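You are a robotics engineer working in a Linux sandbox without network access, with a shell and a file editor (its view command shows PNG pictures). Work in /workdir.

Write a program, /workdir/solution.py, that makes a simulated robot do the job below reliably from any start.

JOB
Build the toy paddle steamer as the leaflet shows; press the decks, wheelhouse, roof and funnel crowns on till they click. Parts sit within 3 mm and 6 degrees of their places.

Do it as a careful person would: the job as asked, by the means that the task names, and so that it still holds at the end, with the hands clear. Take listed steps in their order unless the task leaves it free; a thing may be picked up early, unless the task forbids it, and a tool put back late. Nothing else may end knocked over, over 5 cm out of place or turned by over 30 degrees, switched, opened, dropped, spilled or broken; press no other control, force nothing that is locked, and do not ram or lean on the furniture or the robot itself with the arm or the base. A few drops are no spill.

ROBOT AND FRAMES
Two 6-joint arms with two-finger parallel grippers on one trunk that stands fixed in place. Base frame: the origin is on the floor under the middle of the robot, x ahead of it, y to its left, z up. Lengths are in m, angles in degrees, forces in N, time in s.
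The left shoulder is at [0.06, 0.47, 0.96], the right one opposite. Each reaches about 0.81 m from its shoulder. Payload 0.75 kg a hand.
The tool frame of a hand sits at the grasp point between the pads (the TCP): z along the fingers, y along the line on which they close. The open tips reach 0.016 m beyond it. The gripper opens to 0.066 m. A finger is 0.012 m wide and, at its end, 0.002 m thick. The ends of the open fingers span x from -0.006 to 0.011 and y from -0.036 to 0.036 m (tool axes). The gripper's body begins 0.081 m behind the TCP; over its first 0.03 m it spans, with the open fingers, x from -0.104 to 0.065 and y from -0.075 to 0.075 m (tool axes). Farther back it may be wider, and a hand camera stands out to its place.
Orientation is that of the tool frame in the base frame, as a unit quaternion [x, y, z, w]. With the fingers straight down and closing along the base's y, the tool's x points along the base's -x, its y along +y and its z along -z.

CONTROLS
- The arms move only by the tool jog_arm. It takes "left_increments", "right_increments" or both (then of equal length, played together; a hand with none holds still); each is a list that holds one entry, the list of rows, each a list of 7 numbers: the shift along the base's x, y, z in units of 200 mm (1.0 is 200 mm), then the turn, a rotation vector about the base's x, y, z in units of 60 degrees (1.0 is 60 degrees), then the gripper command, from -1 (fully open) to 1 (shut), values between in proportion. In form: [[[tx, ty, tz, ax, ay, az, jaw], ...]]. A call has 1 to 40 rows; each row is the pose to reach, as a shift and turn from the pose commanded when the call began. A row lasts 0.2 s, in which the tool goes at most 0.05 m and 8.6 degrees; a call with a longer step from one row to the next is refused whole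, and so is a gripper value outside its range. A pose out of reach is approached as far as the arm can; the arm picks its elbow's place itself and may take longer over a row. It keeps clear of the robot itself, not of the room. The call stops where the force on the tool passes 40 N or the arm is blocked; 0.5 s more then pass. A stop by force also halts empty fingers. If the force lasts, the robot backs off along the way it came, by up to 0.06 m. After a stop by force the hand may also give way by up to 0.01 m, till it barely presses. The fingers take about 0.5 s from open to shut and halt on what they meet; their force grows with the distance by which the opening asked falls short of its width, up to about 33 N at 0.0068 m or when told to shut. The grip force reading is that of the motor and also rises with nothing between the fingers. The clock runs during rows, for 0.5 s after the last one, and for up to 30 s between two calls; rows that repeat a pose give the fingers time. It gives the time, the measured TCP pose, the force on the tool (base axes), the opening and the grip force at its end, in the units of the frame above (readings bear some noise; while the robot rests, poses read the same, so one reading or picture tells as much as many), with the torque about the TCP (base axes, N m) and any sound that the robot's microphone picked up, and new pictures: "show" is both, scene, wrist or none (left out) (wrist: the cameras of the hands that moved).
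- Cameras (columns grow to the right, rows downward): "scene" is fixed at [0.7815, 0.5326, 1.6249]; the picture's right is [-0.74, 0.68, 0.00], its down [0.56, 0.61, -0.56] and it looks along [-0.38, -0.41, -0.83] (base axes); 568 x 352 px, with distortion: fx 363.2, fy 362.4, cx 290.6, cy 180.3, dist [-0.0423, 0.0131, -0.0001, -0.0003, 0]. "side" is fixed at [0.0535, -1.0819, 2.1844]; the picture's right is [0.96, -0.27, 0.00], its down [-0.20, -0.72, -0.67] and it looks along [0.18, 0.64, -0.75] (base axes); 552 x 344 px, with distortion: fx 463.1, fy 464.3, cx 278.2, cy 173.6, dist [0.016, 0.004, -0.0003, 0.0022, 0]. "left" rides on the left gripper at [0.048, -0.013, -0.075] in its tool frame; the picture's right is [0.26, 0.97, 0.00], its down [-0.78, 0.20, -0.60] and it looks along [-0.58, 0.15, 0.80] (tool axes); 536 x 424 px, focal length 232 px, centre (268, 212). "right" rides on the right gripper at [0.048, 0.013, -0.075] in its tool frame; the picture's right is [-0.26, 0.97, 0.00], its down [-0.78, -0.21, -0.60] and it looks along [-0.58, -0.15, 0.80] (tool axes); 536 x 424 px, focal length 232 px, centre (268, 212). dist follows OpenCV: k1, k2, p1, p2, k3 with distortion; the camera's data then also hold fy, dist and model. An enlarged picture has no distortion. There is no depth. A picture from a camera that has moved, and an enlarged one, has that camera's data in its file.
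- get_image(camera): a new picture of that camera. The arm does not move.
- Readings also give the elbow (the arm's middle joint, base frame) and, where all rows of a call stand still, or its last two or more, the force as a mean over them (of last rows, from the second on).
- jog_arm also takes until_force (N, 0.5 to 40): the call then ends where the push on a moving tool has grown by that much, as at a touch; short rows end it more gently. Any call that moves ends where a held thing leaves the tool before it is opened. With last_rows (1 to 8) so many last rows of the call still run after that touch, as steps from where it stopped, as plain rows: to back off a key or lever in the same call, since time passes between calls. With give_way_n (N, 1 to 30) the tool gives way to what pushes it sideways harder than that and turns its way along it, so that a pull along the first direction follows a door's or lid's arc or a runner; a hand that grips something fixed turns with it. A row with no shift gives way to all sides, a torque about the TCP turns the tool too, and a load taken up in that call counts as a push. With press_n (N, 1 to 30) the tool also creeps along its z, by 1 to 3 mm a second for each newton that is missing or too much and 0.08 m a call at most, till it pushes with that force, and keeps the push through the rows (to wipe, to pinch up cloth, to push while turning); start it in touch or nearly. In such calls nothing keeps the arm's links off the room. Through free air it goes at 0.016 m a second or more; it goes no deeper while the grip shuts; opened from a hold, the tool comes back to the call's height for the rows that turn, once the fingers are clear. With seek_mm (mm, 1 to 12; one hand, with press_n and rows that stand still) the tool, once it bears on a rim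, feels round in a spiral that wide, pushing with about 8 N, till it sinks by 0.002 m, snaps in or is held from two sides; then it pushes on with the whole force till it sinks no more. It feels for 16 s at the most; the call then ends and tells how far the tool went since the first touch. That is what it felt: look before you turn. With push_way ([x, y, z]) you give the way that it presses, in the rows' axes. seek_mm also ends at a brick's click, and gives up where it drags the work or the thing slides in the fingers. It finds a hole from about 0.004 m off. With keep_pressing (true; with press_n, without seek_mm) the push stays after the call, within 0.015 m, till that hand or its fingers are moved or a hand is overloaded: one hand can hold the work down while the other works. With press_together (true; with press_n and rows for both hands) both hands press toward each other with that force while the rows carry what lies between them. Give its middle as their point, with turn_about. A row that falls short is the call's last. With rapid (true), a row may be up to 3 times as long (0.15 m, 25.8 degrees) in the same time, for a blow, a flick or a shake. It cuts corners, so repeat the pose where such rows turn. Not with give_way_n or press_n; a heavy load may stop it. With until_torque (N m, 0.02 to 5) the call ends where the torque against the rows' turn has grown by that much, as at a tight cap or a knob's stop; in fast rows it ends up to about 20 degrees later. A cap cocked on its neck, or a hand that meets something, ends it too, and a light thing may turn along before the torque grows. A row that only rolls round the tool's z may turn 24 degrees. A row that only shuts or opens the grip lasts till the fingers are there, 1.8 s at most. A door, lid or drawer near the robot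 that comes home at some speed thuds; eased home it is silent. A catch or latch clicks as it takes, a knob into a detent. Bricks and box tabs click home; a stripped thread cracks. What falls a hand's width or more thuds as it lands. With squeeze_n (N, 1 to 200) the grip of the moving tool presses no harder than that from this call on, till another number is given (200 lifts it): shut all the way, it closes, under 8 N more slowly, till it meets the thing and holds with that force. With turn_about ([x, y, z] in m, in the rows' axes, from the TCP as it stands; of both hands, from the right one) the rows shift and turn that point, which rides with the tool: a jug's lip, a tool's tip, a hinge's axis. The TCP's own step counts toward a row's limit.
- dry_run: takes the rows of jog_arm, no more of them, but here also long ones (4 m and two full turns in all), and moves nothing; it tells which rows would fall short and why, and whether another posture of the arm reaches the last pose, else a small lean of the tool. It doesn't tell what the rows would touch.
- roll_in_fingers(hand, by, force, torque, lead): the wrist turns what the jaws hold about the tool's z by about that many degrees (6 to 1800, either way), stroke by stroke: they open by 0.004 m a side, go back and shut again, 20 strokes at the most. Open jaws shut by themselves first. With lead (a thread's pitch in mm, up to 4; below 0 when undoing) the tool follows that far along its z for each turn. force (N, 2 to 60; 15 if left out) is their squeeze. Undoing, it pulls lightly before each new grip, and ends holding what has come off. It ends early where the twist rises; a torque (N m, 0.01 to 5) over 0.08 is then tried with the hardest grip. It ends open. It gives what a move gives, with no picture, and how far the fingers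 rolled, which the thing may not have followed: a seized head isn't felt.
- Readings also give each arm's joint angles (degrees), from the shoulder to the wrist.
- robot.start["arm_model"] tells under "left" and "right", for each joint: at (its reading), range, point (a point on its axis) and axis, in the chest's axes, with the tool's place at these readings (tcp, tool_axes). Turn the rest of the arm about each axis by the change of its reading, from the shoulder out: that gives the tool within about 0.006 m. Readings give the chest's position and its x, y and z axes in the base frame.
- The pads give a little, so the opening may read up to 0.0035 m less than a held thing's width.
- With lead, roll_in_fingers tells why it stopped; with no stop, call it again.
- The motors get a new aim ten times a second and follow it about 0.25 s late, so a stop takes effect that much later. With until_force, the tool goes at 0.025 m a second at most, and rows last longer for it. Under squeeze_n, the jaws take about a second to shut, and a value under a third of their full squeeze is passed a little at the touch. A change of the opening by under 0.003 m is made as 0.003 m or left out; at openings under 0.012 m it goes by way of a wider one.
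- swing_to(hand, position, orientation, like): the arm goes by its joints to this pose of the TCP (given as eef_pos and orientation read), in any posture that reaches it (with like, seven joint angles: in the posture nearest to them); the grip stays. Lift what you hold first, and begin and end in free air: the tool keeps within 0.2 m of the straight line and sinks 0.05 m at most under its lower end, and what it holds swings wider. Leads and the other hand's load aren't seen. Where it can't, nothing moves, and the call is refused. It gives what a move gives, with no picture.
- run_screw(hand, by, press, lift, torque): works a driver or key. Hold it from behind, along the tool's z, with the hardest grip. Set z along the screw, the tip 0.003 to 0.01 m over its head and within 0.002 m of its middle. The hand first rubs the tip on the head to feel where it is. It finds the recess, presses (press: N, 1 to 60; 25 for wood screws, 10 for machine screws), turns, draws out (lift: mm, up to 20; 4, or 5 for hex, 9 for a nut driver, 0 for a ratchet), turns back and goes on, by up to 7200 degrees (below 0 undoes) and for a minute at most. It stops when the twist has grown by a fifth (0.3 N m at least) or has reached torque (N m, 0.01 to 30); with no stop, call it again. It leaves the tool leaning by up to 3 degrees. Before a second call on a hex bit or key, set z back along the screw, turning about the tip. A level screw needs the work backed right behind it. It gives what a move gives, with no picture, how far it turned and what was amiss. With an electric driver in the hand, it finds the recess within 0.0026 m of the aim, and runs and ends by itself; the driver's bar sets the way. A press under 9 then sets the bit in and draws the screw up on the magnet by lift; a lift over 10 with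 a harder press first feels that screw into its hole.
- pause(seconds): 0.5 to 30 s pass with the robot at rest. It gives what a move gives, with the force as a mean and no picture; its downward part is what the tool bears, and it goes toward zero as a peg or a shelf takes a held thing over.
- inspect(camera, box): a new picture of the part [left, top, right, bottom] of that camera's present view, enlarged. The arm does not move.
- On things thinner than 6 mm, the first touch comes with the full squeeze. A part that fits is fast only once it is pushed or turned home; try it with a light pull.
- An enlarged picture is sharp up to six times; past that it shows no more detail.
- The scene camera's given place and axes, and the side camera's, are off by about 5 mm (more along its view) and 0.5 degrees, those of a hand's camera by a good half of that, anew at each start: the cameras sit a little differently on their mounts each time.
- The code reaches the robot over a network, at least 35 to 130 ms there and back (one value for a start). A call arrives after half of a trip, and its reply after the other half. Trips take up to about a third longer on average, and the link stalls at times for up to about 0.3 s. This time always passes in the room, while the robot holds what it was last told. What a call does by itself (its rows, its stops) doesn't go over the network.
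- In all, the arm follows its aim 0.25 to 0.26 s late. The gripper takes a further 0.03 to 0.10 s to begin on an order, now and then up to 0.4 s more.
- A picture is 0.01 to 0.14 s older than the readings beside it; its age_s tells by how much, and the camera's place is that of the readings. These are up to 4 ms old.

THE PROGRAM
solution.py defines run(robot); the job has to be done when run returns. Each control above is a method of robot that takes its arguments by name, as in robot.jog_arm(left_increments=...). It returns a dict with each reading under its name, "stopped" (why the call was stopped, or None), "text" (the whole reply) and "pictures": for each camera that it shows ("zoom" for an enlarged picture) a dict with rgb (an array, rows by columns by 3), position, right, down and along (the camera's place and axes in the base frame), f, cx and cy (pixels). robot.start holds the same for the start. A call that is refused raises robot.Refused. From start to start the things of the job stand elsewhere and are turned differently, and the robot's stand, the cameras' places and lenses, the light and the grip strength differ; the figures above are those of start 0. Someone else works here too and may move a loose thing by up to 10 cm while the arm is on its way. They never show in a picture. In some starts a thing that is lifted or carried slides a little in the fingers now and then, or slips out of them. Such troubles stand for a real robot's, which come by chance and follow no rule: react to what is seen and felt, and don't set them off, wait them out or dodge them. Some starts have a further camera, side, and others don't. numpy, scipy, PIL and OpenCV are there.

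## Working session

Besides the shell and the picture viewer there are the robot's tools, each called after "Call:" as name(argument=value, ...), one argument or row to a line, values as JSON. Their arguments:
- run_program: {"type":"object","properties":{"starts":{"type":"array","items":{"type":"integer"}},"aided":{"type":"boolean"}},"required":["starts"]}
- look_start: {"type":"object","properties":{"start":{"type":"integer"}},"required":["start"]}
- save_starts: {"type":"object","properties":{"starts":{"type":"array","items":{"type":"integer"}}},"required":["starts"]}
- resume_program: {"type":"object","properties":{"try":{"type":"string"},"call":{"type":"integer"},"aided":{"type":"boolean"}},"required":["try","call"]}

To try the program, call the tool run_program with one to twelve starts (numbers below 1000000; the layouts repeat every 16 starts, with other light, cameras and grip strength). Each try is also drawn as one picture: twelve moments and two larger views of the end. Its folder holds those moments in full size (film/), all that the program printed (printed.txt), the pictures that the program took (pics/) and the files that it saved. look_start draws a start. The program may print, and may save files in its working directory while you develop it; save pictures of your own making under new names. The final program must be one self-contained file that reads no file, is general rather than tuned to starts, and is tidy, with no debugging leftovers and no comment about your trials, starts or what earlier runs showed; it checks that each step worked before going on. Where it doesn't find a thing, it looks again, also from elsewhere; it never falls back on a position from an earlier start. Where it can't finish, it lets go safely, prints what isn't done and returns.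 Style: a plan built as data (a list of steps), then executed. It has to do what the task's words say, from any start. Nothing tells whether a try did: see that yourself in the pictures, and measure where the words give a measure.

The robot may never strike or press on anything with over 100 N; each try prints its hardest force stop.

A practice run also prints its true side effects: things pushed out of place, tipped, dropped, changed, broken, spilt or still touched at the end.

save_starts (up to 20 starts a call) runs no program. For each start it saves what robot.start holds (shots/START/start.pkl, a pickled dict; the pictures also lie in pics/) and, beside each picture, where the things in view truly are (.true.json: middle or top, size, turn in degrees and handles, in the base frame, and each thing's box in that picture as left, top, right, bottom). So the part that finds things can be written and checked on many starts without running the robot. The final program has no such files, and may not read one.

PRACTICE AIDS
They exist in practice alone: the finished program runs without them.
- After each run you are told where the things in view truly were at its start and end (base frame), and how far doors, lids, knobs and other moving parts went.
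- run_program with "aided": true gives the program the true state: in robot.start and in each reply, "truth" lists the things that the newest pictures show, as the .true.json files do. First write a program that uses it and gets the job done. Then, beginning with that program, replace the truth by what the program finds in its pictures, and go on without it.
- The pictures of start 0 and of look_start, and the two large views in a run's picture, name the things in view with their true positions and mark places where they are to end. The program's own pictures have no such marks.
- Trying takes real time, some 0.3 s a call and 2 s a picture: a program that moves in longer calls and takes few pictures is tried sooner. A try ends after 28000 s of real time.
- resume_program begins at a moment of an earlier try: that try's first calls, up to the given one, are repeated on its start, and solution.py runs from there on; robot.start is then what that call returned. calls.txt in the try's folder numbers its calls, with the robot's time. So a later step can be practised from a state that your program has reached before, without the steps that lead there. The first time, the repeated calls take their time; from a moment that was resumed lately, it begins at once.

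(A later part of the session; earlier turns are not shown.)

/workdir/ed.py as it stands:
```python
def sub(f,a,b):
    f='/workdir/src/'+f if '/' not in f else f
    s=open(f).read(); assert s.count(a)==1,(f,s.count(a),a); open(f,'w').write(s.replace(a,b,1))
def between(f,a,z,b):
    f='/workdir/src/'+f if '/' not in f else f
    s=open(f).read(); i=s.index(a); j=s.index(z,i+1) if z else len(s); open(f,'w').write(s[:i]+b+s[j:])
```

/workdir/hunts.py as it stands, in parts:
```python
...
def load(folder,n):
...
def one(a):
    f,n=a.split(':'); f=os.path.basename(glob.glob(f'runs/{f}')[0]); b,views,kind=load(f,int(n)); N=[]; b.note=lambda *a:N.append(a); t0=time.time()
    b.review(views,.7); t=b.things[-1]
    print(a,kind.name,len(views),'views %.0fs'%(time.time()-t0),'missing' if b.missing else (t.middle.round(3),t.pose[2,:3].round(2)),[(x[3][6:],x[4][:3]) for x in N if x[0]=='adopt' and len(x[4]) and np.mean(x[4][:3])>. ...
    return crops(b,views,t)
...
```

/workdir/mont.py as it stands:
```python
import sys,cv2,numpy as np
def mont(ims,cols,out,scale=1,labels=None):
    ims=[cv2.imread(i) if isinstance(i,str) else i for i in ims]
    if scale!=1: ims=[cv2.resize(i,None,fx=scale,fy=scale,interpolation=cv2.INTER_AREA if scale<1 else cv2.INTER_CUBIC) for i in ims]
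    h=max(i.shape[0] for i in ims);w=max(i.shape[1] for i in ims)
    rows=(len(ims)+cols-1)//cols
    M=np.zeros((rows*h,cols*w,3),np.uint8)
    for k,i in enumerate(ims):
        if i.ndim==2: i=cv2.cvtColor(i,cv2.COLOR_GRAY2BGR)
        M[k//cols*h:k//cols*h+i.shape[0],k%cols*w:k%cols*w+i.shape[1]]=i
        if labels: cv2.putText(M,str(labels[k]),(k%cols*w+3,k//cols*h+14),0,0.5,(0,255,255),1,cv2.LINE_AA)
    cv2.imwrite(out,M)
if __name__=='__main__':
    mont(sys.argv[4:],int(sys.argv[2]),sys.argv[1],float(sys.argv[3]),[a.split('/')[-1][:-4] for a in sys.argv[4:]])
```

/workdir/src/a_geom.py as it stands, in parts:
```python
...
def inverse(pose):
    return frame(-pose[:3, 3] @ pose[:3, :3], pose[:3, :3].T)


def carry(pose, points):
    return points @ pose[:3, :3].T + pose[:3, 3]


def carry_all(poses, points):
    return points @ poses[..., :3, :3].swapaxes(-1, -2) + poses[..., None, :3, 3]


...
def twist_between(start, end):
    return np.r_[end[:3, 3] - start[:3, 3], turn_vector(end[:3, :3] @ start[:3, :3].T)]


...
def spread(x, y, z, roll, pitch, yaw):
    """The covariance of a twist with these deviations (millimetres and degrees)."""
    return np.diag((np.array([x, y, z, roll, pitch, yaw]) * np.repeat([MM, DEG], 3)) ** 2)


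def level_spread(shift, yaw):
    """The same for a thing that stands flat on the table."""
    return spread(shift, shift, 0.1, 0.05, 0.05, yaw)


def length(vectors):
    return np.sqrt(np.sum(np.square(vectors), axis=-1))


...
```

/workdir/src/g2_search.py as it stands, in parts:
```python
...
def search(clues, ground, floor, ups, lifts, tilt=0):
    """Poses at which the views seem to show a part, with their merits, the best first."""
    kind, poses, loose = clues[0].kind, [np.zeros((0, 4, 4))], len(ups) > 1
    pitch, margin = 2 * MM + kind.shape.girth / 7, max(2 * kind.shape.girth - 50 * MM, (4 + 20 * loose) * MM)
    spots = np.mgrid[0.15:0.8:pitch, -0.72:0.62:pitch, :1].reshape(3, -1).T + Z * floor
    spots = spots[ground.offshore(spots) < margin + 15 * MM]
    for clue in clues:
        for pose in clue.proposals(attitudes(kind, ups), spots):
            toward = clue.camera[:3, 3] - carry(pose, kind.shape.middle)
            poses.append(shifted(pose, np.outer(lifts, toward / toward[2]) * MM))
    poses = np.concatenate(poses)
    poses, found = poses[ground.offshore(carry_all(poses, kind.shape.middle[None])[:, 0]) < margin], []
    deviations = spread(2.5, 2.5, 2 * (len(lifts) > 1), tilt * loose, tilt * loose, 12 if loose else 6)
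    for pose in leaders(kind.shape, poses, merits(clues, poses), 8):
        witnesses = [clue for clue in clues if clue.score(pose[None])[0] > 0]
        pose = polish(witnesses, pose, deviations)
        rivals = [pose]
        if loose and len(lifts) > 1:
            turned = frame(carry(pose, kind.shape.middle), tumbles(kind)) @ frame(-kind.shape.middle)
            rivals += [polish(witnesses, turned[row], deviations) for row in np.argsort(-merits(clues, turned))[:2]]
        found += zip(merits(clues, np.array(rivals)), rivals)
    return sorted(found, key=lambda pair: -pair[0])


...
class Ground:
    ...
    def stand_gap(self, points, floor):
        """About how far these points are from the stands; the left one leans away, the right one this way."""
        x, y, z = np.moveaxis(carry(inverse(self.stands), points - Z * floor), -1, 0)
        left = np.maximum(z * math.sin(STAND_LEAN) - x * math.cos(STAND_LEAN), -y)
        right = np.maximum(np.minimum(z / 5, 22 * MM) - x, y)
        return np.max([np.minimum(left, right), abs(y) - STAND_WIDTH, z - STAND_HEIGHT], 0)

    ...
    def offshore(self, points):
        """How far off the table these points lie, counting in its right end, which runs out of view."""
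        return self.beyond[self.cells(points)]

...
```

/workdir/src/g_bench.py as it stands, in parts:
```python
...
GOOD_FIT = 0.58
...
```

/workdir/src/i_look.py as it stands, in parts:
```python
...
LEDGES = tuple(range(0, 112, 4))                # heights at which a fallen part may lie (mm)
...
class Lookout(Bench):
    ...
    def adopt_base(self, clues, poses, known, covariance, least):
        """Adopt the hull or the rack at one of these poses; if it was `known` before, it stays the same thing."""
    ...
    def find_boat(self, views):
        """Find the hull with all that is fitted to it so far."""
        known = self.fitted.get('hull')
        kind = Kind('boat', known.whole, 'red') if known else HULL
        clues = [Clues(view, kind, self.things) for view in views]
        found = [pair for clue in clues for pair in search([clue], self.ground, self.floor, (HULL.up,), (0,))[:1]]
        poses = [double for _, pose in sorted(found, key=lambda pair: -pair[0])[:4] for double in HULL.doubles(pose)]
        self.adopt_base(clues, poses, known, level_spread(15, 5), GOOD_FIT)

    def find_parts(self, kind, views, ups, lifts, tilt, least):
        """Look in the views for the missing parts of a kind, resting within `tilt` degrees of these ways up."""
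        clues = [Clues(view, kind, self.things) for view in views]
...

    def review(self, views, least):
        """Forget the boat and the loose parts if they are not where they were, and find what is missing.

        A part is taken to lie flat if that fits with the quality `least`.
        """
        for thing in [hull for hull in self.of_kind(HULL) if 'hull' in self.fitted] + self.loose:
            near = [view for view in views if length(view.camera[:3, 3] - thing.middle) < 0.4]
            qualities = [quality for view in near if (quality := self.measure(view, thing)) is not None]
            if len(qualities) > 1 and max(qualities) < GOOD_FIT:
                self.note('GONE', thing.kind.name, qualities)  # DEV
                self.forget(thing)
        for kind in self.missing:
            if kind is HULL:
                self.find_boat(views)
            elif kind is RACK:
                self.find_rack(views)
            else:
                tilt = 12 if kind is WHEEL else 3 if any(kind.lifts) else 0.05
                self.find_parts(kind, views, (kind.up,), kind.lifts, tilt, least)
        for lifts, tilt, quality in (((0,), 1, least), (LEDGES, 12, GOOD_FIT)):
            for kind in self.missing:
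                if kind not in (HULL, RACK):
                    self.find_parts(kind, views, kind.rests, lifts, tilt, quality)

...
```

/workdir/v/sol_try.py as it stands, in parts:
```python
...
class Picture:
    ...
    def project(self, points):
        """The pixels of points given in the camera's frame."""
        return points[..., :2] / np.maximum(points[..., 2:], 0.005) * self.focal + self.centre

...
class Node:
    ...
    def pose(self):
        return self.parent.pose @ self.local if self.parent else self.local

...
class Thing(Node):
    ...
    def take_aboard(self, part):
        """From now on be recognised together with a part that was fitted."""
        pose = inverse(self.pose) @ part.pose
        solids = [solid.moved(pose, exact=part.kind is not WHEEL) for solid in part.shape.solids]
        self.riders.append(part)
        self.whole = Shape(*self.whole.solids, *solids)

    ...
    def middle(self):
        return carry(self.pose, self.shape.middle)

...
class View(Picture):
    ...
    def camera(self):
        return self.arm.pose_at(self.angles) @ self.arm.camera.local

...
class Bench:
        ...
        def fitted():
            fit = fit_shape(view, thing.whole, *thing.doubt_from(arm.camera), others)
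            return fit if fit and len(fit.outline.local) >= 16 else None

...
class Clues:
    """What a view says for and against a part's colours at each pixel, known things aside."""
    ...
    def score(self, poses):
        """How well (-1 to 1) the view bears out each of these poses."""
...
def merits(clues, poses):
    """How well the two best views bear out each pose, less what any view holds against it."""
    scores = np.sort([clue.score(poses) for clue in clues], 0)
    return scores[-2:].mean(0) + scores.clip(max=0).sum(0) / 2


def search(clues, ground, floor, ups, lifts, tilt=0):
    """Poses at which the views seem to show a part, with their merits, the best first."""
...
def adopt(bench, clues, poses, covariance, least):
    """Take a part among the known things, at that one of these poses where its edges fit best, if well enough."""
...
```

```bash
cd /workdir; free -m | head -2; df -h . | tail -1; cat solution.py | head -5; ls runs/074_start149 | tr '\n' ' '; echo; grep -E "LEG|MISHAP|GONE|hunt|MISTAKEN|PLACED" runs/074_start149/log.txt | sed -n '/^\[42[0-9] /,$p' | sed -E 's/np.float64\(([0-9.]{4})[0-9]*\)/\1/g' | cut -c1-200; for s in 145 147; do tail -2 runs/074_start$s/printed.txt 2>/dev/null | cut -c1-200; grep LEG runs/074_start$s/log.txt | tail -1 | sed 's/.*real/real/'; done
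```

```text
               total        used        free      shared  buff/cache   available
Mem:            3984         395        3574          13         273        3589
/dev/vda        252G   46G   36G  56% /
import sys; sys.path.insert(0,'/workdir')
import x2
x2.OPT.update(mishaps=8,until='')
run=x2.run
log.txt o pics printed.txt rec.pkl s solution.py 
[425 476s] PLACED forward starboard pillar pillar [-0.5  0.1  0.1] [0.1 0.  0.1]
[425 476s] LEG upper deck -> upper deck right cost 5.3 tilt 5/5 skew 0 pinch [-3.  0. 11.] spare [16. 16.] [ 0.36 -0.48] [ 0.41 -0.13] real 736 cpu 104 rss 728
[428 486s] MISHAP the upper deck is not where it was
[449 500s] hunt []
[449 500s] LEG upper deck -> upper deck right cost 7.5 tilt 5/5 skew 0 pinch [-3.  0. 11.] spare [16. 16.] [ 0.43 -0.51] [ 0.41 -0.13] real 756 cpu 106 rss 728
[469 522s] MISHAP stopped in row 2 (right hand): the held thing left the tool; the commanded pose is now the measured one
[491 534s] GONE hull [0.54, 0.56, 0.26, 0.31, 0.48]
[491 534s] hunt ['hull', 'main deck', 'paddle wheel', 'saloon', 'ballast', 'motor', 'pillar']
[515 578s] hunt []
[515 578s] MISHAP the upper deck cannot be reached
[535 603s] GONE hull [0.52, 0.51, 0.28, 0.29, 0.55]
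[535 603s] hunt ['hull', 'main deck', 'paddle wheel', 'saloon', 'motor', 'pillar']
[559 647s] GONE ballast [0.46, 0.15, 0.22]
[559 647s] hunt []
[559 647s] LEG upper deck -> upper deck right cost 18.1 tilt 5/5 skew 0 pinch [-3.  0. 11.] spare [16. 16.] [ 0.41 -0.13] [ 0.41 -0.13] real 971 cpu 218 rss 953
[578 676s] PLACED upper deck upper deck [ 0.2 -0.1  0.3] [0.1 0.1 0.1]
[578 676s] LEG funnel -> aft funnel right cost 5.2 tilt 5/5 skew 0 pinch [ 0. -0. 30.] spare [16. 16.] [ 0.39 -0.33] [ 0.44 -0.15] real 1000 cpu 219 rss 953
[612 714s] PLACED aft funnel funnel [0.4 0.4 0.1] [-0.3  0.4  0. ]
[612 714s] LEG funnel -> forward funnel right cost 5.3 tilt 5/5 skew 0 pinch [ 0.  0. 30.] spare [16. 16.] [ 0.43 -0.43] [ 0.41 -0.13] real 1048 cpu 220 rss 953
[643 750s] PLACED forward funnel funnel [ 0.2 -0.2  0.9] [-0.1  0.3  0.2]
[643 750s] LEG wheelhouse -> wheelhouse right cost 5.3 tilt 5/5 skew 0 pinch [ 0. -0. 12.] spare [16. 16.] [ 0.33 -0.31] [ 0.38 -0.11] real 1094 cpu 222 rss 953
[679 795s] PLACED wheelhouse wheelhouse [0.3 0.2 0.2] [-0.4  0.1 -0. ]
[679 795s] LEG crown -> aft crown right cost 5.7 tilt 5/5 skew 0 pinch [0. 0. 5.] spare [16. 16.] [ 0.29 -0.22] [ 0.44 -0.16] real 1150 cpu 224 rss 953
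[707 832s] PLACED aft crown crown [-0.5 -0.1 -0.2] [ 0.1 -1.3  0.5]
[707 832s] LEG crown -> forward crown right cost 6.3 tilt 5/5 skew 0 pinch [0. 0. 5.] spare [16. 16.] [ 0.44 -0.03] [ 0.41 -0.13] real 1202 cpu 226 rss 953
[753 876s] PLACED forward crown crown [-0.3  0.   0.8] [ 0.1 -0.5 -0.1]
[753 876s] LEG roof -> roof right cost 5.4 tilt 5/5 skew 0 pinch [ 0.  0. 13.] spare [16. 16.] [ 0.47 -0.37] [ 0.38 -0.11] real 1289 cpu 229 rss 953
[800 923s] PLACED roof roof [-0.2 -0.  -0. ] [ 0.2 -0.5  0.4]
[800 923s] LEG mast -> mast left cost 6.4 tilt 9/10 skew 0 pinch [ 0.  0. 58.] spare [16. 16.] [0.48 0.25] [ 0.33 -0.06] real 1368 cpu 231 rss 953
All 19 parts are fitted.
6 of 6 joints have clicked home.
real 1342 cpu 129 rss 757
All 19 parts are fitted.
6 of 6 joints have clicked home.
real 1337 cpu 129 rss 759
```

```bash
cd /workdir && cat src/g_bench.py; cat hunts.py
```

```text
from f_arm import *


# ---------------------------------------------------------------- the things on the table

class Thing(Node):
    def __init__(self, kind, parent, base, covariance):
        super().__init__(parent.belief, parent, base, covariance)
        self.kind, self.shape = kind, kind.shape
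        self.riders, self.whole = [], kind.shape

    def take_aboard(self, part):
        """From now on be recognised together with a part that was fitted."""
        pose = inverse(self.pose) @ part.pose
        solids = [solid.moved(pose, exact=part.kind is not WHEEL) for solid in part.shape.solids]
        self.riders.append(part)
        self.whole = Shape(*self.whole.solids, *solids)

    @property
    def corners(self):
        return carry(self.pose, self.shape.corners)

    @property
    def middle(self):
        return carry(self.pose, self.shape.middle)

    @property
    def bottom(self):
        return self.corners[:, 2].min()

    @property
    def top(self):
        return self.corners[:, 2].max()

    @property
    def upright(self):
        return abs(self.pose[2, 2]) > 0.95


class View(Picture):
    """A picture together with how the arm stood when it was taken."""

    def __init__(self, picture, wood, arm):
        super().__init__(picture, wood)
        arm.read_picture(picture)
        self.arm, self.angles, self.fingers = arm, arm.angles, arm.fingers

    @property
    def camera(self):
        return self.arm.pose_at(self.angles) @ self.arm.camera.local

    def scene(self, things):
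        """The things and the fingers as (shape, pose in the camera's frame)."""
        inward = inverse(self.camera)
        return ([(thing.shape, inward @ thing.pose) for thing in things]
                + [(self.fingers, inverse(self.arm.camera.local))])

    def covers(self, things):
        """For each colour, a generous mask of where the things and the fingers have it."""
        masks = {}
        for shape, pose in self.scene(things):
            for solid in shape.solids:
                corners = carry(pose, solid.body.corners)
                if corners[:, 2].min() > 0 or shape is self.fingers:
                    polygon = cv2.convexHull(np.rint(self.project(corners)).astype(np.int32))
                    mask = masks.setdefault(solid.colour, np.zeros(self.size[::-1], np.uint8))
                    cv2.polylines(cv2.fillConvexPoly(mask, polygon, 1), [polygon], True, 1, 3 + round(self.focal / 150))
        return masks


GOOD_FIT = 0.58


def outweighs(rival, fit, steady):
    """Whether a fit that takes a jump matches clearly more than one that doesn't; a `steady` thing seldom jumps."""
    count, rival_count = len(fit.outline.local), len(rival.outline.local)
    gain = rival.closeness * min(rival_count / count, 1) - fit.closeness - 8 / rival_count
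    return rival.quality > GOOD_FIT and gain > (0.16 if steady and fit.quality > 0.68 else 0.03)


class Bench:
    """The table, the things on it and the two arms, as far as they are known."""

    def __init__(self, robot):
        self.robot, self.belief = robot, Belief()
        self.table = Node(self.belief, None, at(z=740), spread(0, 0, 10, 0, 0, 0))
        self.arms = [Arm(robot, self.belief, side) for side in SHOULDERS]
        self.wood = {}
        self.things = []
        self.ground = None

    def note(self, *words): pass  # DEV
    def noted_fit(self, *words): pass  # DEV
    @property
    def floor(self):
        return self.table.pose[2, 3]

    def of_kind(self, kind):
        return [thing for thing in self.things if thing.kind is kind]

    def photograph(self, arm, points=None):
        """A picture from the arm's camera, enlarged about these points if any are given."""
        box = None
        if points is not None:
            whole = self.robot.start['pictures'][arm.side]
            size = np.array(whole['rgb'].shape[1::-1])
            seen = carry(inverse(arm.camera.pose), points)
            pixels = seen[:, :2] / np.maximum(seen[:, 2:], 0.01) * whole['f'] + (whole['cx'], whole['cy'])
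            low, high = np.clip([pixels.min(0), pixels.max(0)], 0, size)
            half = size / 2 * np.clip(((high - low + 24) / size).max(), 1 / 6, 1)
            middle = np.clip((low + high) / 2, half, size - half)
            if half[0] < 0.45 * size[0]:
                box = [round(value) for value in (*middle - half, *middle + half)]
        if box:
            picture = self.robot.inspect(camera=arm.side, box=box)['pictures']['zoom']
        else:
            picture = self.robot.get_image(camera=arm.side)['pictures'][arm.side]
        return View(picture, self.wood[arm], arm)

    def measure(self, view, thing, slack=None):
        """Refine a thing's pose from a view; tells how well it fits, or None if it is hidden.

        `slack` is the covariance of a jump that the thing may have made.
        """
        def fitted():
            fit = fit_shape(view, thing.whole, *thing.doubt_from(arm.camera), others)
            return fit if fit and len(fit.outline.local) >= 16 else None

        arm, others = view.arm, view.scene(other for other in self.things if other not in [thing] + thing.riders)
        arm.suppose(view.angles)
        fit = fitted()
        if fit and slack is not None:
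            covariance = self.belief.covariance.copy()
            thing.loosen(slack)
            rival = fitted()
            if rival and outweighs(rival, fit, thing.kind is HULL):
                self.note('JUMP', thing.kind.name, '%.2f>%.2f' % (rival.quality, fit.quality))  # DEV
                fit = rival
            else:
                self.belief.covariance = covariance
        self.noted_fit(view, thing, fit)  # DEV
        if fit and fit.quality > GOOD_FIT:
            self.belief.absorb(arm.camera, thing, fit.pose, fit.information, fit.pull)
        arm.suppose(arm.angles)
        return fit.quality if fit else None

    def measure_fingers(self, view):
        """Find from the fingers' picture how the camera sits on its hand."""
        arm = view.arm
        fit = fit_shape(view, view.fingers, *arm.tool.doubt_from(arm.camera), [])
        if fit and fit.quality > GOOD_FIT:
            self.belief.absorb(arm.camera, arm.tool, fit.pose, fit.information / 3, fit.pull / 3)
"""Replay a recorded hunt: load(folder, n) -> builder (astray thing removed), views."""
from reg import *
from mont import mont
def load(folder,n):
    log=open(f'runs/{folder}/log.txt').read(); end=min(int(m[1]) for m in re.finditer(r'\[(\d+) \d+s\] hunt',log) if int(m[1])>n)
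    kind=KIND[[m[2] for m in re.finditer(r'\[(\d+) \d+s\] LEG (?:TOW )?(.*?) (->|left|right)',log) if int(m[1])<n][-1]]
    k=max(int(f[:-4]) for f in os.listdir(f'runs/{folder}/s') if f[0].isdigit() and int(f[:-4])<=n); b=undump2(f'runs/{folder}/s/{k}.pkl'); b.astray=[]
    t=b.way_back.thing; near=t.middle; b.things.remove(t); views=[]; pend=[]
    for i,(name,kw,out) in enumerate(records(f'runs/{folder}/rec.pkl')):
        if i>end: break
        if i<k: continue
        if name=='jog_arm': b.arms['right_increments' in kw].read(out)
        elif i>n:
            pend=[out['pictures'][kw['camera']]] if name=='get_image' else pend+[(kw['box'],out['pictures']['zoom'])]
            if len(pend)==3 and kw['box']==[248,0,516,212]:
                arm=b.arms[kw['camera']=='right']; views.append(View(sharpened(pend[0],pend[1:]),b.wood[arm],arm))
    for a in b.arms: a.load=None
    return b,views,kind
def crops(b,views,t,count=4,P=None):
    ims=[]; P=t.middle if P is None else P
    for v in sorted(views,key=lambda v:length(v.camera[:3,3]-P)):
        c=v.project(carry(inverse(v.camera),P))
        if not v.shows(c): continue
        r=int(max(2.2*t.shape.radius,.03)*v.focal/length(v.camera[:3,3]-P)); z=100/r
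        im=cv2.resize(cv2.getRectSubPix((v.rgb[...,::-1].clip(0,1)*255).astype(np.uint8),(2*r,2*r),tuple(c)),(200,200))
        o=Outline(v,t.shape,inverse(v.camera)@t.pose,v.scene(o for o in b.things if o is not t))
        for p in (o.pixels-c+r)*z: cv2.circle(im,tuple(p.astype(int).tolist()),1,(255,0,255),-1)
        ims.append(im)
    return (ims+[np.zeros((200,200,3),np.uint8)]*count)[:count]
def one(a):
    f,n=a.split(':'); f=os.path.basename(glob.glob(f'runs/{f}')[0]); b,views,kind=load(f,int(n)); N=[]; b.note=lambda *a:N.append(a); t0=time.time()
    b.review(views,.7); t=b.things[-1]
    print(a,kind.name,len(views),'views %.0fs'%(time.time()-t0),'missing' if b.missing else (t.middle.round(3),t.pose[2,:3].round(2)),[(x[3][6:],x[4][:3]) for x in N if x[0]=='adopt' and len(x[4]) and np.mean(x[4][:3])>.55][-3:],[x[1] for x in N if x[0]=='GONE'],flush=True)
    return crops(b,views,t)
if __name__=='__main__':
    import multiprocessing as mp
    mont(sum(mp.Pool(2).map(one,sys.argv[1:]),[]),8,'v/a.png')
```

```bash
cd /workdir; grep -H "GONE hull" runs/*/log.txt | sed -E 's/np.float64\(([0-9.]{3,4})[0-9]*\)/\1/g' | cut -c1-150; grep -H "MISHAP the hull is not" runs/0[5-7]*/log.txt | cut -c1-100; sed -n '/^\[469 /,/^\[515 578s\] MISHAP/p' runs/074_start149/log.txt | grep -E "adopt (boat|upper)" | cut -c1-150 | head -50
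```

```text
runs/074_start149/log.txt:[491 534s] GONE hull [0.54, 0.56, 0.26, 0.31, 0.48]
runs/074_start149/log.txt:[535 603s] GONE hull [0.52, 0.51, 0.28, 0.29, 0.55]
runs/053_start47/log.txt:[274 334s] MISHAP the hull is not where it was
runs/054_start108/log.txt:[115 133s] MISHAP the hull is not where it was
runs/066_start124/log.txt:[120 147s] MISHAP the hull is not where it was
runs/073_start143/log.txt:[740 883s] MISHAP the hull is not where it was
[491 534s] adopt boat 0 least 0.58 [0.56 0.5  0.55 0.28] [ 0.401 -0.121  0.742] [0. 0. 1.]
[491 534s] adopt boat 1 least 0.58 [0.39 0.17 0.22 0.33] [ 0.404 -0.123  0.742] [0. 0. 1.]
[491 534s] adopt boat 1 least 0.58 [0.56 0.5  0.55 0.26] [ 0.405 -0.123  0.742] [0. 0. 1.]
[491 534s] adopt boat 1 least 0.58 [0.22 0.42 0.39 0.22] [ 0.408 -0.126  0.742] [0. 0. 1.]
[491 534s] adopt boat 1 least 0.58 [0.14 0.25 0.17 0.12] [ 0.355 -0.081  0.742] [0. 0. 1.]
[491 534s] adopt boat 1 least 0.58 [0.12 0.24 0.15 0.14] [ 0.358 -0.083  0.742] [0. 0. 1.]
[491 534s] adopt boat 1 least 0.58 [0.56 0.49 0.54 0.32] [ 0.404 -0.125  0.742] [-0. -0.  1.]
[491 534s] adopt upper deck 0 least 0.70 [0.51] [ 0.654 -0.557  0.742] [0. 0. 1.]
[491 534s] adopt upper deck 1 least 0.70 [0.51] [ 0.654 -0.557  0.742] [0. 0. 1.]
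[491 534s] adopt upper deck 0 least 0.70 [0.41 0.41 0.32 0.38] [ 0.673 -0.072  0.742] [0. 0. 1.]
[491 534s] adopt upper deck 1 least 0.70 [0.41 0.4  0.32 0.47] [ 0.673 -0.072  0.742] [0. 0. 1.]
[491 534s] adopt upper deck 0 least 0.70 [0.39 0.26 0.32 0.33] [ 0.679 -0.011  0.742] [0. 0. 1.]
[491 534s] adopt upper deck 1 least 0.70 [0.37 0.33 0.28 0.31] [ 0.679 -0.011  0.742] [0. 0. 1.]
[491 534s] adopt upper deck 0 least 0.70 [0.64 0.37 0.2 ] [ 0.604 -0.524  0.742] [-0. -0.  1.]
[491 534s] adopt upper deck 1 least 0.70 [0.34 0.64 0.18] [ 0.604 -0.524  0.742] [0. 0. 1.]
[491 534s] adopt upper deck 0 least 0.74 [] [ 0.764 -0.648  0.742] [0. 0. 1.]
[491 534s] adopt upper deck 1 least 0.74 [] [ 0.764 -0.648  0.742] [0. 0. 1.]
[491 534s] adopt upper deck 0 least 0.76 [0.41 0.46 0.53 0.38] [ 0.632 -0.22   0.742] [0. 0. 1.]
[491 534s] adopt upper deck 1 least 0.76 [0.39 0.39 0.28 0.44] [ 0.632 -0.22   0.742] [0. 0. 1.]
[491 534s] adopt upper deck 0 least 0.76 [0.52 0.46 0.37 0.25] [ 0.45  -0.142  0.742] [0. 0. 1.]
[491 534s] adopt upper deck 1 least 0.76 [0.46 0.52 0.24 0.22] [ 0.45  -0.142  0.742] [0. 0. 1.]
[491 534s] adopt upper deck 0 least 0.77 [0.12 0.19] [ 0.622 -0.414  0.742] [0. 0. 1.]
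[491 534s] adopt upper deck 1 least 0.77 [0.1  0.18] [ 0.622 -0.414  0.742] [0. 0. 1.]
[491 534s] adopt upper deck 0 least 0.70 [0.62 0.76 0.22 0.72] [ 0.667 -0.192  0.762] [-0.01  0.   -1.  ]
[491 534s] adopt upper deck 1 least 0.70 [0.54 0.36 0.35 0.35] [ 0.669 -0.192  0.744] [-0.02  0.    1.  ]
[491 534s] adopt upper deck 1 least 0.70 [0.44 0.54 0.3  0.37] [ 0.669 -0.192  0.744] [ 0.02 -0.    1.  ]
[491 534s] adopt upper deck 1 least 0.70 [0.62 0.76 0.22 0.72] [ 0.667 -0.191  0.763] [ 0.01 -0.   -1.  ]
[491 534s] adopt upper deck 0 least 0.70 [] [ 0.653 -0.556  0.742] [-0.    0.01  1.  ]
[491 534s] adopt upper deck 1 least 0.70 [] [ 0.653 -0.556  0.762] [-0.   -0.01 -1.  ]
[491 534s] adopt upper deck 1 least 0.70 [] [ 0.653 -0.556  0.762] [ 0.    0.01 -1.  ]
[491 534s] adopt upper deck 1 least 0.70 [] [ 0.653 -0.556  0.742] [ 0.   -0.01  1.  ]
[491 534s] adopt upper deck 0 least 0.70 [0.39 0.38 0.37 0.34] [ 0.679 -0.011  0.742] [-0.02  0.03  1.  ]
[491 534s] adopt upper deck 1 least 0.70 [0.39 0.51 0.51 0.58] [ 0.68  -0.011  0.76 ] [-0.02 -0.03 -1.  ]
[491 534s] adopt upper deck 1 least 0.70 [0.5  0.37 0.57 0.51] [ 0.68  -0.011  0.761] [ 0.02  0.03 -1.  ]
[491 534s] adopt upper deck 1 least 0.70 [0.4  0.31 0.38 0.35] [ 0.679 -0.011  0.742] [ 0.02 -0.03  1.  ]
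[491 534s] adopt upper deck 0 least 0.70 [0.26 0.26] [ 0.607 -0.375  0.762] [-0.02  0.   -1.  ]
[491 534s] adopt upper deck 1 least 0.70 [0.2  0.25] [ 0.607 -0.375  0.744] [-0.02 -0.    1.  ]
[491 534s] adopt upper deck 1 least 0.70 [0.21 0.23] [ 0.607 -0.375  0.744] [0.02 0.   1.  ]
[491 534s] adopt upper deck 1 least 0.70 [0.25 0.25] [ 0.607 -0.375  0.763] [ 0.02 -0.   -1.  ]
[491 534s] adopt upper deck 0 least 0.70 [0.56 0.59 0.53 0.63] [ 0.657 -0.07   0.762] [-0.    0.04 -1.  ]
[491 534s] adopt upper deck 1 least 0.70 [0.35 0.36 0.49 0.39] [ 0.65  -0.072  0.743] [ 0.   -0.02  1.  ]
[491 534s] adopt upper deck 1 least 0.70 [0.37 0.28 0.41 0.46] [ 0.65  -0.072  0.743] [-0.    0.02  1.  ]
[491 534s] adopt upper deck 1 least 0.70 [0.56 0.55 0.63 0.36] [ 0.655 -0.07   0.762] [ 0.   -0.04 -1.  ]
[491 534s] adopt upper deck 0 least 0.70 [0.41 0.49 0.42 0.37] [ 0.638 -0.134  0.762] [-0.01 -0.04 -1.  ]
[491 534s] adopt upper deck 1 least 0.70 [0.27 0.23 0.25 0.21] [ 0.637 -0.134  0.744] [-0.01  0.04  1.  ]
[491 534s] adopt upper deck 1 least 0.70 [0.24 0.27 0.24 0.22] [ 0.637 -0.134  0.744] [ 0.01 -0.04  1.  ]
[491 534s] adopt upper deck 1 least 0.70 [0.42 0.48 0.42 0.37] [ 0.638 -0.134  0.763] [ 0.01  0.04 -1.  ]
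[491 534s] adopt upper deck 0 least 0.70 [0.27 0.38 0.31] [ 0.554 -0.502  0.762] [ 0.03 -0.04 -1.  ]
[491 534s] adopt upper deck 1 least 0.70 [0.13 0.26 0.13] [ 0.553 -0.502  0.744] [0.03 0.04 1.  ]
[491 534s] adopt upper deck 1 least 0.70 [0.13 0.18 0.47] [ 0.553 -0.502  0.744] [-0.03 -0.04  1.  ]
```

```bash
cd /workdir && cat > t70.py <<'E'
from hunts import *
b,views,kind=load('074_start149',469)
h=b.fitted['hull']; ims=[]
for v in views:
    c=v.project(carry(inverse(v.camera),h.middle)); r=int(.13*v.focal/length(v.camera[:3,3]-h.middle))
    ims.append(cv2.resize(cv2.getRectSubPix((v.rgb[...,::-1].clip(0,1)*255).astype(np.uint8),(2*r,2*r),tuple(c)),(300,300),interpolation=cv2.INTER_AREA))
mont(ims,5,'v/a.png')
E
python t70.py
```

```text
(no output)
```

View /workdir/v/a.png

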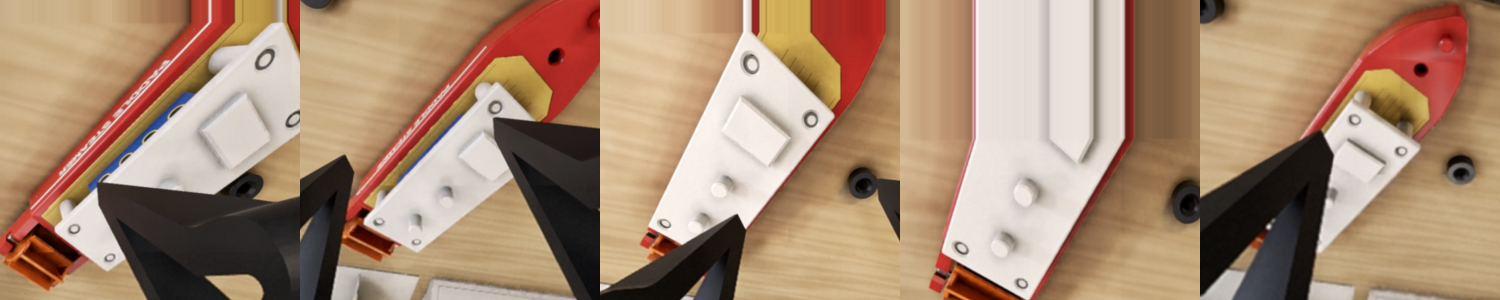

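```bash
cd /workdir && python - <<'E'
from ed import *
sub('i_look.py','''        """Find the hull with all that is fitted to it so far."""''','''        """Find the hull with all that is fitted to it so far; where it stood, a fallen part may half hide it."""''')
sub('i_look.py',"""        self.adopt_base(clues, poses, known, level_spread(15, 5), GOOD_FIT)
""","""        self.adopt_base(clues, poses, known, level_spread(15, 5), GOOD_FIT)
        if known and HULL in self.missing and len(self.things) + len(known.riders) + 1 < len(KIT):
            self.adopt_base(clues, [], known, level_spread(3, 2), 0.6 * GOOD_FIT)
""")
sub('i_look.py',"""                self.find_boat(views)
            elif kind is RACK:""","""                self.find_boat(views)
                if HULL in self.missing and 'hull' in self.fitted:
                    return      # what is fitted to it could be taken for loose parts
            elif kind is RACK:""")
E
cat > t71.py <<'E'
"""Recorded hunts, as they were and with the last fitted part taken for a fallen one."""
from hunts import *
def two(a):
    f,n,mode=a.split(':'); b,views,kind=load(f,int(n)); N=[]; b.note=lambda *a:N.append(a); t0=time.time(); h=b.fitted.get('hull'); err=''
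    if mode=='r':
        if not h or not h.riders: return
        b.review(views,.7)
        if b.missing: return
        N.clear(); r=h.riders[-1]; R=h.riders[:-1]; true=r.middle; h.riders=[]; h.whole=h.shape
        for x in R: h.take_aboard(x)
        b.things.remove(r); b.fitted={k:v for k,v in b.fitted.items() if v is not r}; kind=r.kind
    b.review(views,.7); t=b.things[-1]
    if mode=='r' and not b.missing: err=((t.middle-true)/MM).round(1)
    print(a,kind.name,'%.0fs'%(time.time()-t0),'nearest view %.2f'%min(length(v.camera[:3,3]-h.middle) for v in views),[k.name for k in b.missing] or t.pose[2,:3].round(2),err,[(x[1],np.round(x[2],2).tolist()) for x in N if x[0]=='GONE'],flush=True)
if __name__=='__main__':
    import multiprocessing as mp
    mp.Pool(2).map(two,sys.argv[1:],1)
E
L=$(grep "held thing left" runs/0[5-7]*/log.txt runs/04[4-9]*/log.txt | grep -v "05[78]_\|06[0-3]_" | sed -E 's#runs/([^/]*)/log.txt:\[([0-9]+) .*#\1:\2:r#'); timeout 560 python t71.py 074_start149:469:a $L 2>&1 | cut -c1-190
```

```text
052_start138:368:r paddle wheel 5s nearest view 0.27 ['paddle wheel']  []
054_start101:442:r pillar 5s nearest view 0.27 [ 0.78 -0.58  0.23] [  8.3  43.1 -37.3] []
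074_start149:469:a upper deck 24s nearest view 0.20 [-0.    0.01 -1.  ]  [('hull', [0.54, 0.56, 0.27, 0.32, 0.49])]
054_start103:498:r upper deck 16s nearest view 0.20 [-0.27 -0.25 -0.93] [  9.9  -6.6 -34.9] []
054_start108:609:r funnel 2s nearest view 0.32 ['funnel']  []
054_start108:479:r pillar 5s nearest view 0.20 ['pillar']  []
056_start164:787:r crown 4s nearest view 0.24 [0.33 0.93 0.16] [-151.2   45.6  -96. ] []
064_start107:538:r pillar 4s nearest view 0.17 [ 0.66  0.75 -0.06] [311.3 266.2 -16. ] []
056_start167:212:r motor 12s nearest view 0.20 [ 0.01  0.02 -1.  ] [ 1.1  0.1 -2.5] []
071_start131:235:r ballast 9s nearest view 0.23 [-0.01 -0.05  1.  ] [-0.5 -0.1  1.3] []
066_start123:289:r ballast 26s nearest view 0.17 [-0.01 -0.03 -1.  ] [-1.1  2.1  4.7] []
073_start150:208:r motor 11s nearest view 0.20 [-0.05  0.01 -1.  ] [ 2.9 -0.1 -3.4] []
044_start17:719:r crown 4s nearest view 0.28 ['crown']  []
045_start19:531:r pillar 4s nearest view 0.31 ['pillar']  []
045_start19:692:r wheelhouse 3s nearest view 0.25 ['wheelhouse']  []
045_start22:262:r ballast 5s nearest view 0.35 [-0.16 -0.41  0.9 ] [205.5 196.3  70.2] []
074_start149:469:r pillar 33s nearest view 0.20 ['pillar']  [('hull', [0.51, 0.56, 0.25, 0.32, 0.46])]
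049_start100:210:r ballast 8s nearest view 0.21 ['ballast']  []
049_start141:407:r pillar 5s nearest view 0.40 ['pillar']  []
049_start141:440:r pillar 6s nearest view 0.23 [ 0.15 -0.49  0.86] [-1.3  3.4  3.4] []
```

```bash
cd /workdir; cat > t72.py <<'E'
from hunts import *
def prep(a):
    f,n,mode=a.split(':'); b,views,kind=load(f,int(n)); h=b.fitted.get('hull'); b.note=lambda *a:None
    if mode=='r':
        b.review(views,.7); r=h.riders[-1]; R=h.riders[:-1]; true=r.pose; h.riders=[]; h.whole=h.shape
        for x in R: h.take_aboard(x)
        b.things.remove(r); b.fitted={k:v for k,v in b.fitted.items() if v is not r}; kind=r.kind
    else: true=h.pose@BERTHS[kind.name]@at(z=1)
    return b,views,kind,true
if __name__=='__main__':
  for a in sys.argv[1:]:
    b,views,kind,true=prep(a); clues=[Clues(v,kind,b.things) for v in views]
    print(a,kind.name,'true scores',np.round([c.score(true[None])[0] for c in clues],2),'merit',merits(clues,true[None]).round(2))
    for m,p in search(clues,b.ground,b.floor,kind.rests,LEDGES,12)[:4]: print('   %.2f'%m,((carry(p,kind.shape.middle)-carry(true,kind.shape.middle))/MM).round(),p[2,:3].round(2))
    b.note=lambda *a:print('   ',*a[3:5]); adopt(b,clues,true[None],spread(4,4,3,12,12,12),.5)
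E
python t72.py 074_start149:469:a 054_start103:498:r 054_start108:479:r 064_start107:538:r 056_start164:787:r 045_start19:692:r 049_start100:210:r 052_start138:368:r
```

```text
074_start149:469:a upper deck true scores [0.38 0.33 0.43 0.42 0.24] merit [0.42]
   0.62 [257. -60. -66.] [-0.05  0.02 -1.  ]
   0.62 [ 239. -415.  -67.] [-0.18 -0.73 -0.66]
   0.61 [ 179. -349.  -36.] [ 0.26  0.78 -0.58]
   0.60 [ 178. -349.  -37.] [-0.26 -0.74 -0.62]
    least 0.50 [0.9  0.91 0.9  0.88]
054_start103:498:r upper deck true scores [0.   0.26 0.27 0.21 0.43] merit [0.35]
   0.52 [232.  75. -65.] [-0.19  0.88  0.43]
   0.50 [273. -35. -56.] [ 0.07 -0.05  1.  ]
   0.49 [273. -35. -56.] [ 0.09 -0.03  1.  ]
   0.48 [237.  75. -63.] [ 0.04 -0.2   0.98]
    least 0.50 [0.79 0.92 0.86 0.9 ]
054_start108:479:r pillar true scores [0. 0. 0. 0. 0.] merit [0.]
   0.55 [301.  -0. -33.] [ 0.08 -0.57 -0.82]
   0.52 [299.  -1. -32.] [0.39 0.28 0.88]
   0.51 [275. -40. -43.] [ 0.69 -0.7   0.19]
   0.51 [276. -38. -44.] [ 0.52 -0.42 -0.74]
    least 0.50 []
064_start107:538:r pillar true scores [0.   0.   0.   0.04] merit [0.02]
   0.60 [321. 266. -46.] [0.65 0.52 0.55]
   0.56 [301. 219. -24.] [-0.18 -0.73 -0.66]
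   0.50 [281. 202.  -7.] [-0.21 -0.68 -0.71]
   0.49 [323. 267. -45.] [ 0.87 -0.2  -0.45]
    least 0.50 [0.94]
056_start164:787:r crown true scores [ 0.07 -0.    0.08 -0.03  0.  ] merit [0.06]
   0.36 [-152.   58. -105.] [0.52 0.85 0.02]
   0.36 [-153.   59. -107.] [-0.04  1.   -0.01]
   0.36 [-142.  111.  -72.] [-0.27  0.94  0.23]
   0.36 [-141.  111.  -72.] [ 0.39  0.9  -0.2 ]
    least 0.50 [0.92 0.98 0.81 0.59]
045_start19:692:r wheelhouse true scores [0.   0.   0.   0.22 0.  ] merit [0.11]
   0.39 [ 10.  77. -75.] [-0.36  0.63 -0.69]
   0.39 [ 10.  77. -74.] [-0.47  0.64 -0.61]
   0.38 [  6.  59. -59.] [-0.32  0.61 -0.72]
   0.38 [  8.  64. -68.] [-0.67  0.74  0.06]
    least 0.50 [0.97]
049_start100:210:r ballast true scores [0.   0.   0.   0.   0.02] merit [0.01]
   0.59 [244.  57.  23.] [0.55 0.41 0.73]
   0.55 [242.  58.  26.] [-0.29  0.46 -0.84]
   0.48 [243.  57.  25.] [-0.22 -0.37  0.9 ]
   0.44 [236.  67.  36.] [0.34 0.38 0.86]
    least 0.50 []
052_start138:368:r paddle wheel true scores [-0. -0.  0. -0.] merit [-0.]
   0.18 [-165.  251.    2.] [0.14 0.3  0.94]
   0.17 [-164.  253.   -0.] [ 0.13  0.36 -0.92]
   0.16 [-163.  254.    1.] [ 0.09 -0.51 -0.86]
   0.14 [-169.  265.   15.] [-0.37 -0.49  0.79]
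    least 0.50 []
```

```bash
cd /workdir && python - <<'E'
from ed import *
sub('g2_search.py',"""    poses, found = poses[ground.offshore(carry_all(poses, kind.shape.middle[None])[:, 0]) < margin], []
""","""    middles, found = carry_all(poses, kind.shape.middle[None])[:, 0], []
    sunk = ground.stand_gap(carry_all(poses, kind.shape.corners), floor).min(-1) < -20 * MM
    poses = poses[(ground.offshore(middles) < margin) & ~(sunk & loose)]
""")
sub('g2_search.py',"""    pitch, margin = 2 * MM + kind.shape.girth / 7, max(2 * kind.shape.girth - 50 * MM, (4 + 20 * loose) * MM)
""","""    pitch, margin = 2 * MM + kind.shape.girth / 7, 24 * MM if loose else max(2 * kind.shape.girth - 50 * MM, 4 * MM)
""")
sub('i_look.py',"""    def review(self, views, least):""","""    def find_at_seat(self, views):
        \"\"\"Look whether the part that is next to be fitted has fallen onto its seat.\"\"\"
        step = next(step for step in PLAN if step.name not in self.fitted)
        if step.kind in self.missing and step.onto in self.fitted:
            poses = np.array([self.fitted[step.onto].pose @ at(z=z) @ step.seat for z in np.linspace(0, step.depth, 3)])
            adopt(self, [Clues(view, step.kind, self.things) for view in views], poses, spread(3, 3, 2, 6, 6, 6), 0.75)

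    def review(self, views, least):""")
sub('i_look.py',"""        for lifts, tilt, quality in (((0,), 1, least), (LEDGES, 12, GOOD_FIT)):""","""        self.find_at_seat(views)
        for lifts, tilt, quality in (((0,), 1, least), (LEDGES, 12, GOOD_FIT)):""")
E
cat > t73.py <<'E'
"""find_at_seat: empty seats must give nothing, filled ones the part."""
from hunts import *
def two(a):
    f,n=a.split(':'); b,views,kind=load(f,int(n)); N=[]; b.note=lambda *a:N.append(a); h=b.fitted.get('hull')
    if not h: return
    out=[a]
    def attempt(tag):
        N.clear(); step=next(s for s in PLAN if s.name not in b.fitted); keep=list(b.things)
        b.things=[t for t in keep if t.kind is not step.kind or t in h.riders]; n0=len(b.things); b.find_at_seat(views)
        q=max([x[4][:3].tolist() for x in N if x[0]=='adopt'],key=lambda q:np.mean(q) if q else 0)
        out.append(f"| {tag} {step.kind.name} {q} "+(str((twist_between(b.fitted[step.onto].pose@step.seat,b.things[-1].pose)/U).round()[:3]) if len(b.things)>n0 else '-')); b.things=keep
    attempt('empty')
    if h.riders:
        r=h.riders[-1]; R=h.riders[:-1]; h.riders=[]; h.whole=h.shape
        for x in R: h.take_aboard(x)
        b.things.remove(r); b.fitted={k:v for k,v in b.fitted.items() if v is not r}; attempt('filled')
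    print(*out,flush=True)
if __name__=='__main__':
    import multiprocessing as mp
    mp.Pool(2).map(two,sys.argv[1:],1)
E
L=$(grep -E "held thing left|is not where it was$" runs/0[5-7]*/log.txt | grep -v "05[78]_\|06[0-3]_\|065_start124" | sed -E 's#runs/([^/]*)/log.txt:\[([0-9]+) .*#\1:\2#' | sort -u -t: -k1,1); echo $L | wc -w; timeout 560 python t73.py 074_start149:469 073_start143:740 $L 2>&1 | grep -v '\[\] - *| filled [a-z ]* \[\] -' | cut -c1-170
```

```text
31
074_start149:469 | empty upper deck [0.9, 0.91, 0.9] [ 0. -0.  2.] | filled pillar [0.46, 0.93, 0.15] -
073_start143:740 | empty mast [0.02, 0.07] - | filled roof [0.01, 0.04, 0.01] -
052_start138:368 | empty saloon [0.57, 0.29] - | filled paddle wheel [] -
053_start47:274 | empty ballast [0.98, 0.99, 0.97] [-5. -7.  9.] | filled motor [0.08, 0.02, 0.22] -
053_start52:532 | empty pillar [] - | filled pillar [0.94, 0.95, 0.97] [0. 1. 1.]
053_start53:765 | empty flag [] - | filled life ring [0.78, 0.89] -
054_start101:442 | empty upper deck [0.53, 0.28] - | filled pillar [0.94] -
054_start103:498 | empty funnel [0.35, 0.35, 0.12] - | filled upper deck [0.79, 0.93, 0.86] [-0. -0.  1.]
054_start116:728 | empty roof [0.14] - | filled crown [0.97, 0.82] [0. 0. 1.]
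056_start164:787 | empty roof [0.17, 0.17, 0.11] - | filled crown [0.91, 0.98, 0.83] [ 1. -0. -1.]
056_start167:144 | empty motor [] -
064_start105:205 | empty main deck [0.14] - | filled ballast [0.9] -
065_start104:220 | empty main deck [0.2] - | filled ballast [1.0] -
066_start123:289 | empty main deck [0.18, 0.2, 0.28] - | filled ballast [0.98, 0.92] [-0.  2.  5.]
066_start126:221 | empty ballast [0.35, 0.37] - | filled motor [0.95, 0.93] [0. 1. 1.]
071_start131:235 | empty main deck [0.2, 0.22, 0.18] - | filled ballast [0.9, 0.91, 0.99] [-0.  0.  2.]
072_start148:857 | empty flag [] - | filled life ring [0.7] -
073_start150:208 | empty ballast [] - | filled motor [0.96, 0.93, 0.67] [-2.  2.  5.]
multiprocessing.pool.RemoteTraceback: 
"""
Traceback (most recent call last):
  File "/workdir/t73.py", line 12, in two
    attempt('empty')
    ~~~~~~~^^^^^^^^^
  File "/workdir/t73.py", line 9, in attempt
    b.things=[t for t in keep if t.kind is not step.kind or t in h.riders]; n0=len(b.things); b.find_at_seat(views)
                                                                                              ~~~~~~~~~~~~~~^^^^^^^
  File "/workdir/src/i_look.py", line 152, in find_at_seat
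    adopt(self, [Clues(view, step.kind, self.things) for view in views], poses, spread(3, 3, 2, 6, 6, 6), 0.75)
    ~~~~~^^^^^^^^^^^^^^^^^^^^^^^^^^^^^^^^^^^^^^^^^^^^^^^^^^^^^^^^^^^^^^^^^^^^^^^^^^^^^^^^^^^^^^^^^^^^^^^^^^^^^^
  File "/workdir/src/g2_search.py", line 174, in adopt
    belief, kind = bench.belief, clues[0].kind
                                 ~~~~~^^^
IndexError: list index out of range
"""

The above exception was the direct cause of the following exception:

Traceback (most recent call last):
  File "/workdir/t73.py", line 20, in <module>
    mp.Pool(2).map(two,sys.argv[1:],1)
    ~~~~~~~~~~~~~~^^^^^^^^^^^^^^^^^^^^
IndexError: list index out of range
```

```bash
cd /workdir
L=$(grep -E "held thing left|is not where it was$" runs/0[5-7]*/log.txt | grep -v "05[78]_\|06[0-3]_\|065_start124" | sed -E 's#runs/([^/]*)/log.txt:\[([0-9]+) .*#\1:\2#' | sort -u -t: -k1,1)
for a in $L; do f=${a%:*}; n=${a#*:}; m=$(grep -E "\] hunt" runs/$f/log.txt | sed -E 's/^\[([0-9]+) .*/\1/' | awk -v n=$n '$1>n{print $1; exit}'); [ $((m-n)) -lt 15 -o $((m-n)) -gt 24 ] && echo $a $m; done
L=$(grep "held thing left" runs/0[5-7]*/log.txt runs/04[4-9]*/log.txt | grep -v "05[78]_\|06[0-3]_" | sed -E 's#runs/([^/]*)/log.txt:\[([0-9]+) .*#\1:\2#'); timeout 500 python hunts.py $L 2>&1 | sed 's/array//g' | cut -c1-120
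```

```text
053_start47:274 302
052_start138:368 saloon 4 views 1s (([0.551, 0.116, 0.753]), ([ 0., -0.,  1.])) [('0.70', ([0.99, 1.  , 0.98]))] []
054_start108:479 upper deck 5 views 2s (([ 0.52 , -0.199,  0.756]), ([0., 0., 1.])) [('0.70', ([0.82, 0.82, 0.63])), ('0
054_start108:609 wheelhouse 5 views 1s (([ 0.451, -0.329,  0.758]), ([ 0., -0.,  1.])) [('0.70', ([0.82, 0.86, 0.97]))] 
054_start101:442 upper deck 5 views 2s (([ 0.46 , -0.418,  0.758]), ([0., 0., 1.])) [('0.70', ([0.69, 0.75, 0.71])), ('0
056_start164:787 roof 5 views 1s (([ 0.408, -0.212,  0.751]), ([0., 0., 1.])) [('0.70', ([0.97, 0.84, 0.87]))] []
056_start167:212 ballast 5 views 2s (([0.359, 0.011, 0.745]), ([0.  , 0.02, 1.  ])) [('0.75', ([0.99, 0.93, 0.95])), ('0
054_start103:498 funnel 5 views 2s (([0.429, 0.185, 0.748]), ([0.38, 0.92, 0.02])) [('0.70', ([0.95, 0.97, 0.96]))] []
056_start168:103 ballast 5 views 1s (([0.338, 0.04 , 0.735]), ([-0., -0.,  1.])) [('0.70', ([0.95, 0.92, 0.93]))] []
064_start107:538 pillar 4 views 2s (([0.476, 0.035, 0.748]), ([ 0.6 , -0.8 ,  0.01])) [('0.70', ([0.93, 0.83, 0.92]))] [
073_start142:101 paddle wheel 5 views 3s (([ 0.442, -0.292,  0.774]), ([0.17, 0.42, 0.89])) [('0.70', ([0.92, 0.89, 0.91
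065_start104:220 main deck 5 views 12s missing [('0.85', ([0.83, 0.75, 0.82])), ('0.85', ([0.77, 0.86, 0.85])), ('0.69',
073_start150:208 ballast 5 views 9s (([ 0.415, -0.156,  0.762]), ([ 0.73,  0.02, -0.68])) [('0.58', ([0.72, 0.82, 0.82])
074_start149:469 upper deck 5 views 9s (([ 0.411, -0.131,  0.816]), ([-0.,  0.,  1.])) [('0.75', ([0.9 , 0.91, 0.9 ])), 
066_start123:289 main deck 5 views 19s (([0.479, 0.09 , 0.744]), ([ 0.83,  0.54, -0.14])) [('0.84', ([0.97, 0.94, 0.63])
044_start16:700 roof 5 views 8s missing [] []
071_start131:235 main deck 5 views 1s (([ 0.354, -0.157,  0.744]), ([ 0., -0.,  1.])) [('0.70', ([0.83, 0.82, 0.87])), (
045_start19:692 crown 5 views 1s (([ 0.431, -0.305,  0.752]), ([ 0., -0.,  1.])) [('0.70', ([0.78, 0.81, 0.78]))] []
044_start17:719 crown 5 views 1s (([ 0.33 , -0.258,  0.758]), ([ 0.61, -0.79,  0.  ])) [('0.70', ([0.72, 0.72, 0.84])), 
045_start22:262 main deck 5 views 1s (([0.576, 0.286, 0.746]), ([-0., -0.,  1.])) [('0.70', ([0.83, 0.89, 0.85])), ('0.8
045_start19:531 upper deck 5 views 1s (([ 0.497, -0.42 ,  0.755]), ([-0.,  0.,  1.])) [('0.70', ([0.68, 0.61, 0.66])), (
049_start100:210 main deck 5 views 1s (([0.535, 0.24 , 0.743]), ([-0., -0.,  1.])) [('0.70', ([0.52, 0.66, 0.72])), ('0.
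049_start141:149 hull 5 views 3s (([0.433, 0.036, 0.76 ]), ([-0.,  0.,  1.])) [('0.84', ([0.81, 0.87, 0.83])), ('0.84', 
049_start141:407 pillar 5 views 1s (([0.396, 0.453, 0.743]), ([ 0.62, -0.79,  0.03])) [('0.70', ([0.91, 0.92, 0.91])), (
049_start141:440 pillar 5 views 4s (([0.377, 0.278, 0.775]), ([0., 0., 1.])) [('0.95', ([0.66, 0.76, 0.57])), ('0.95', (
```

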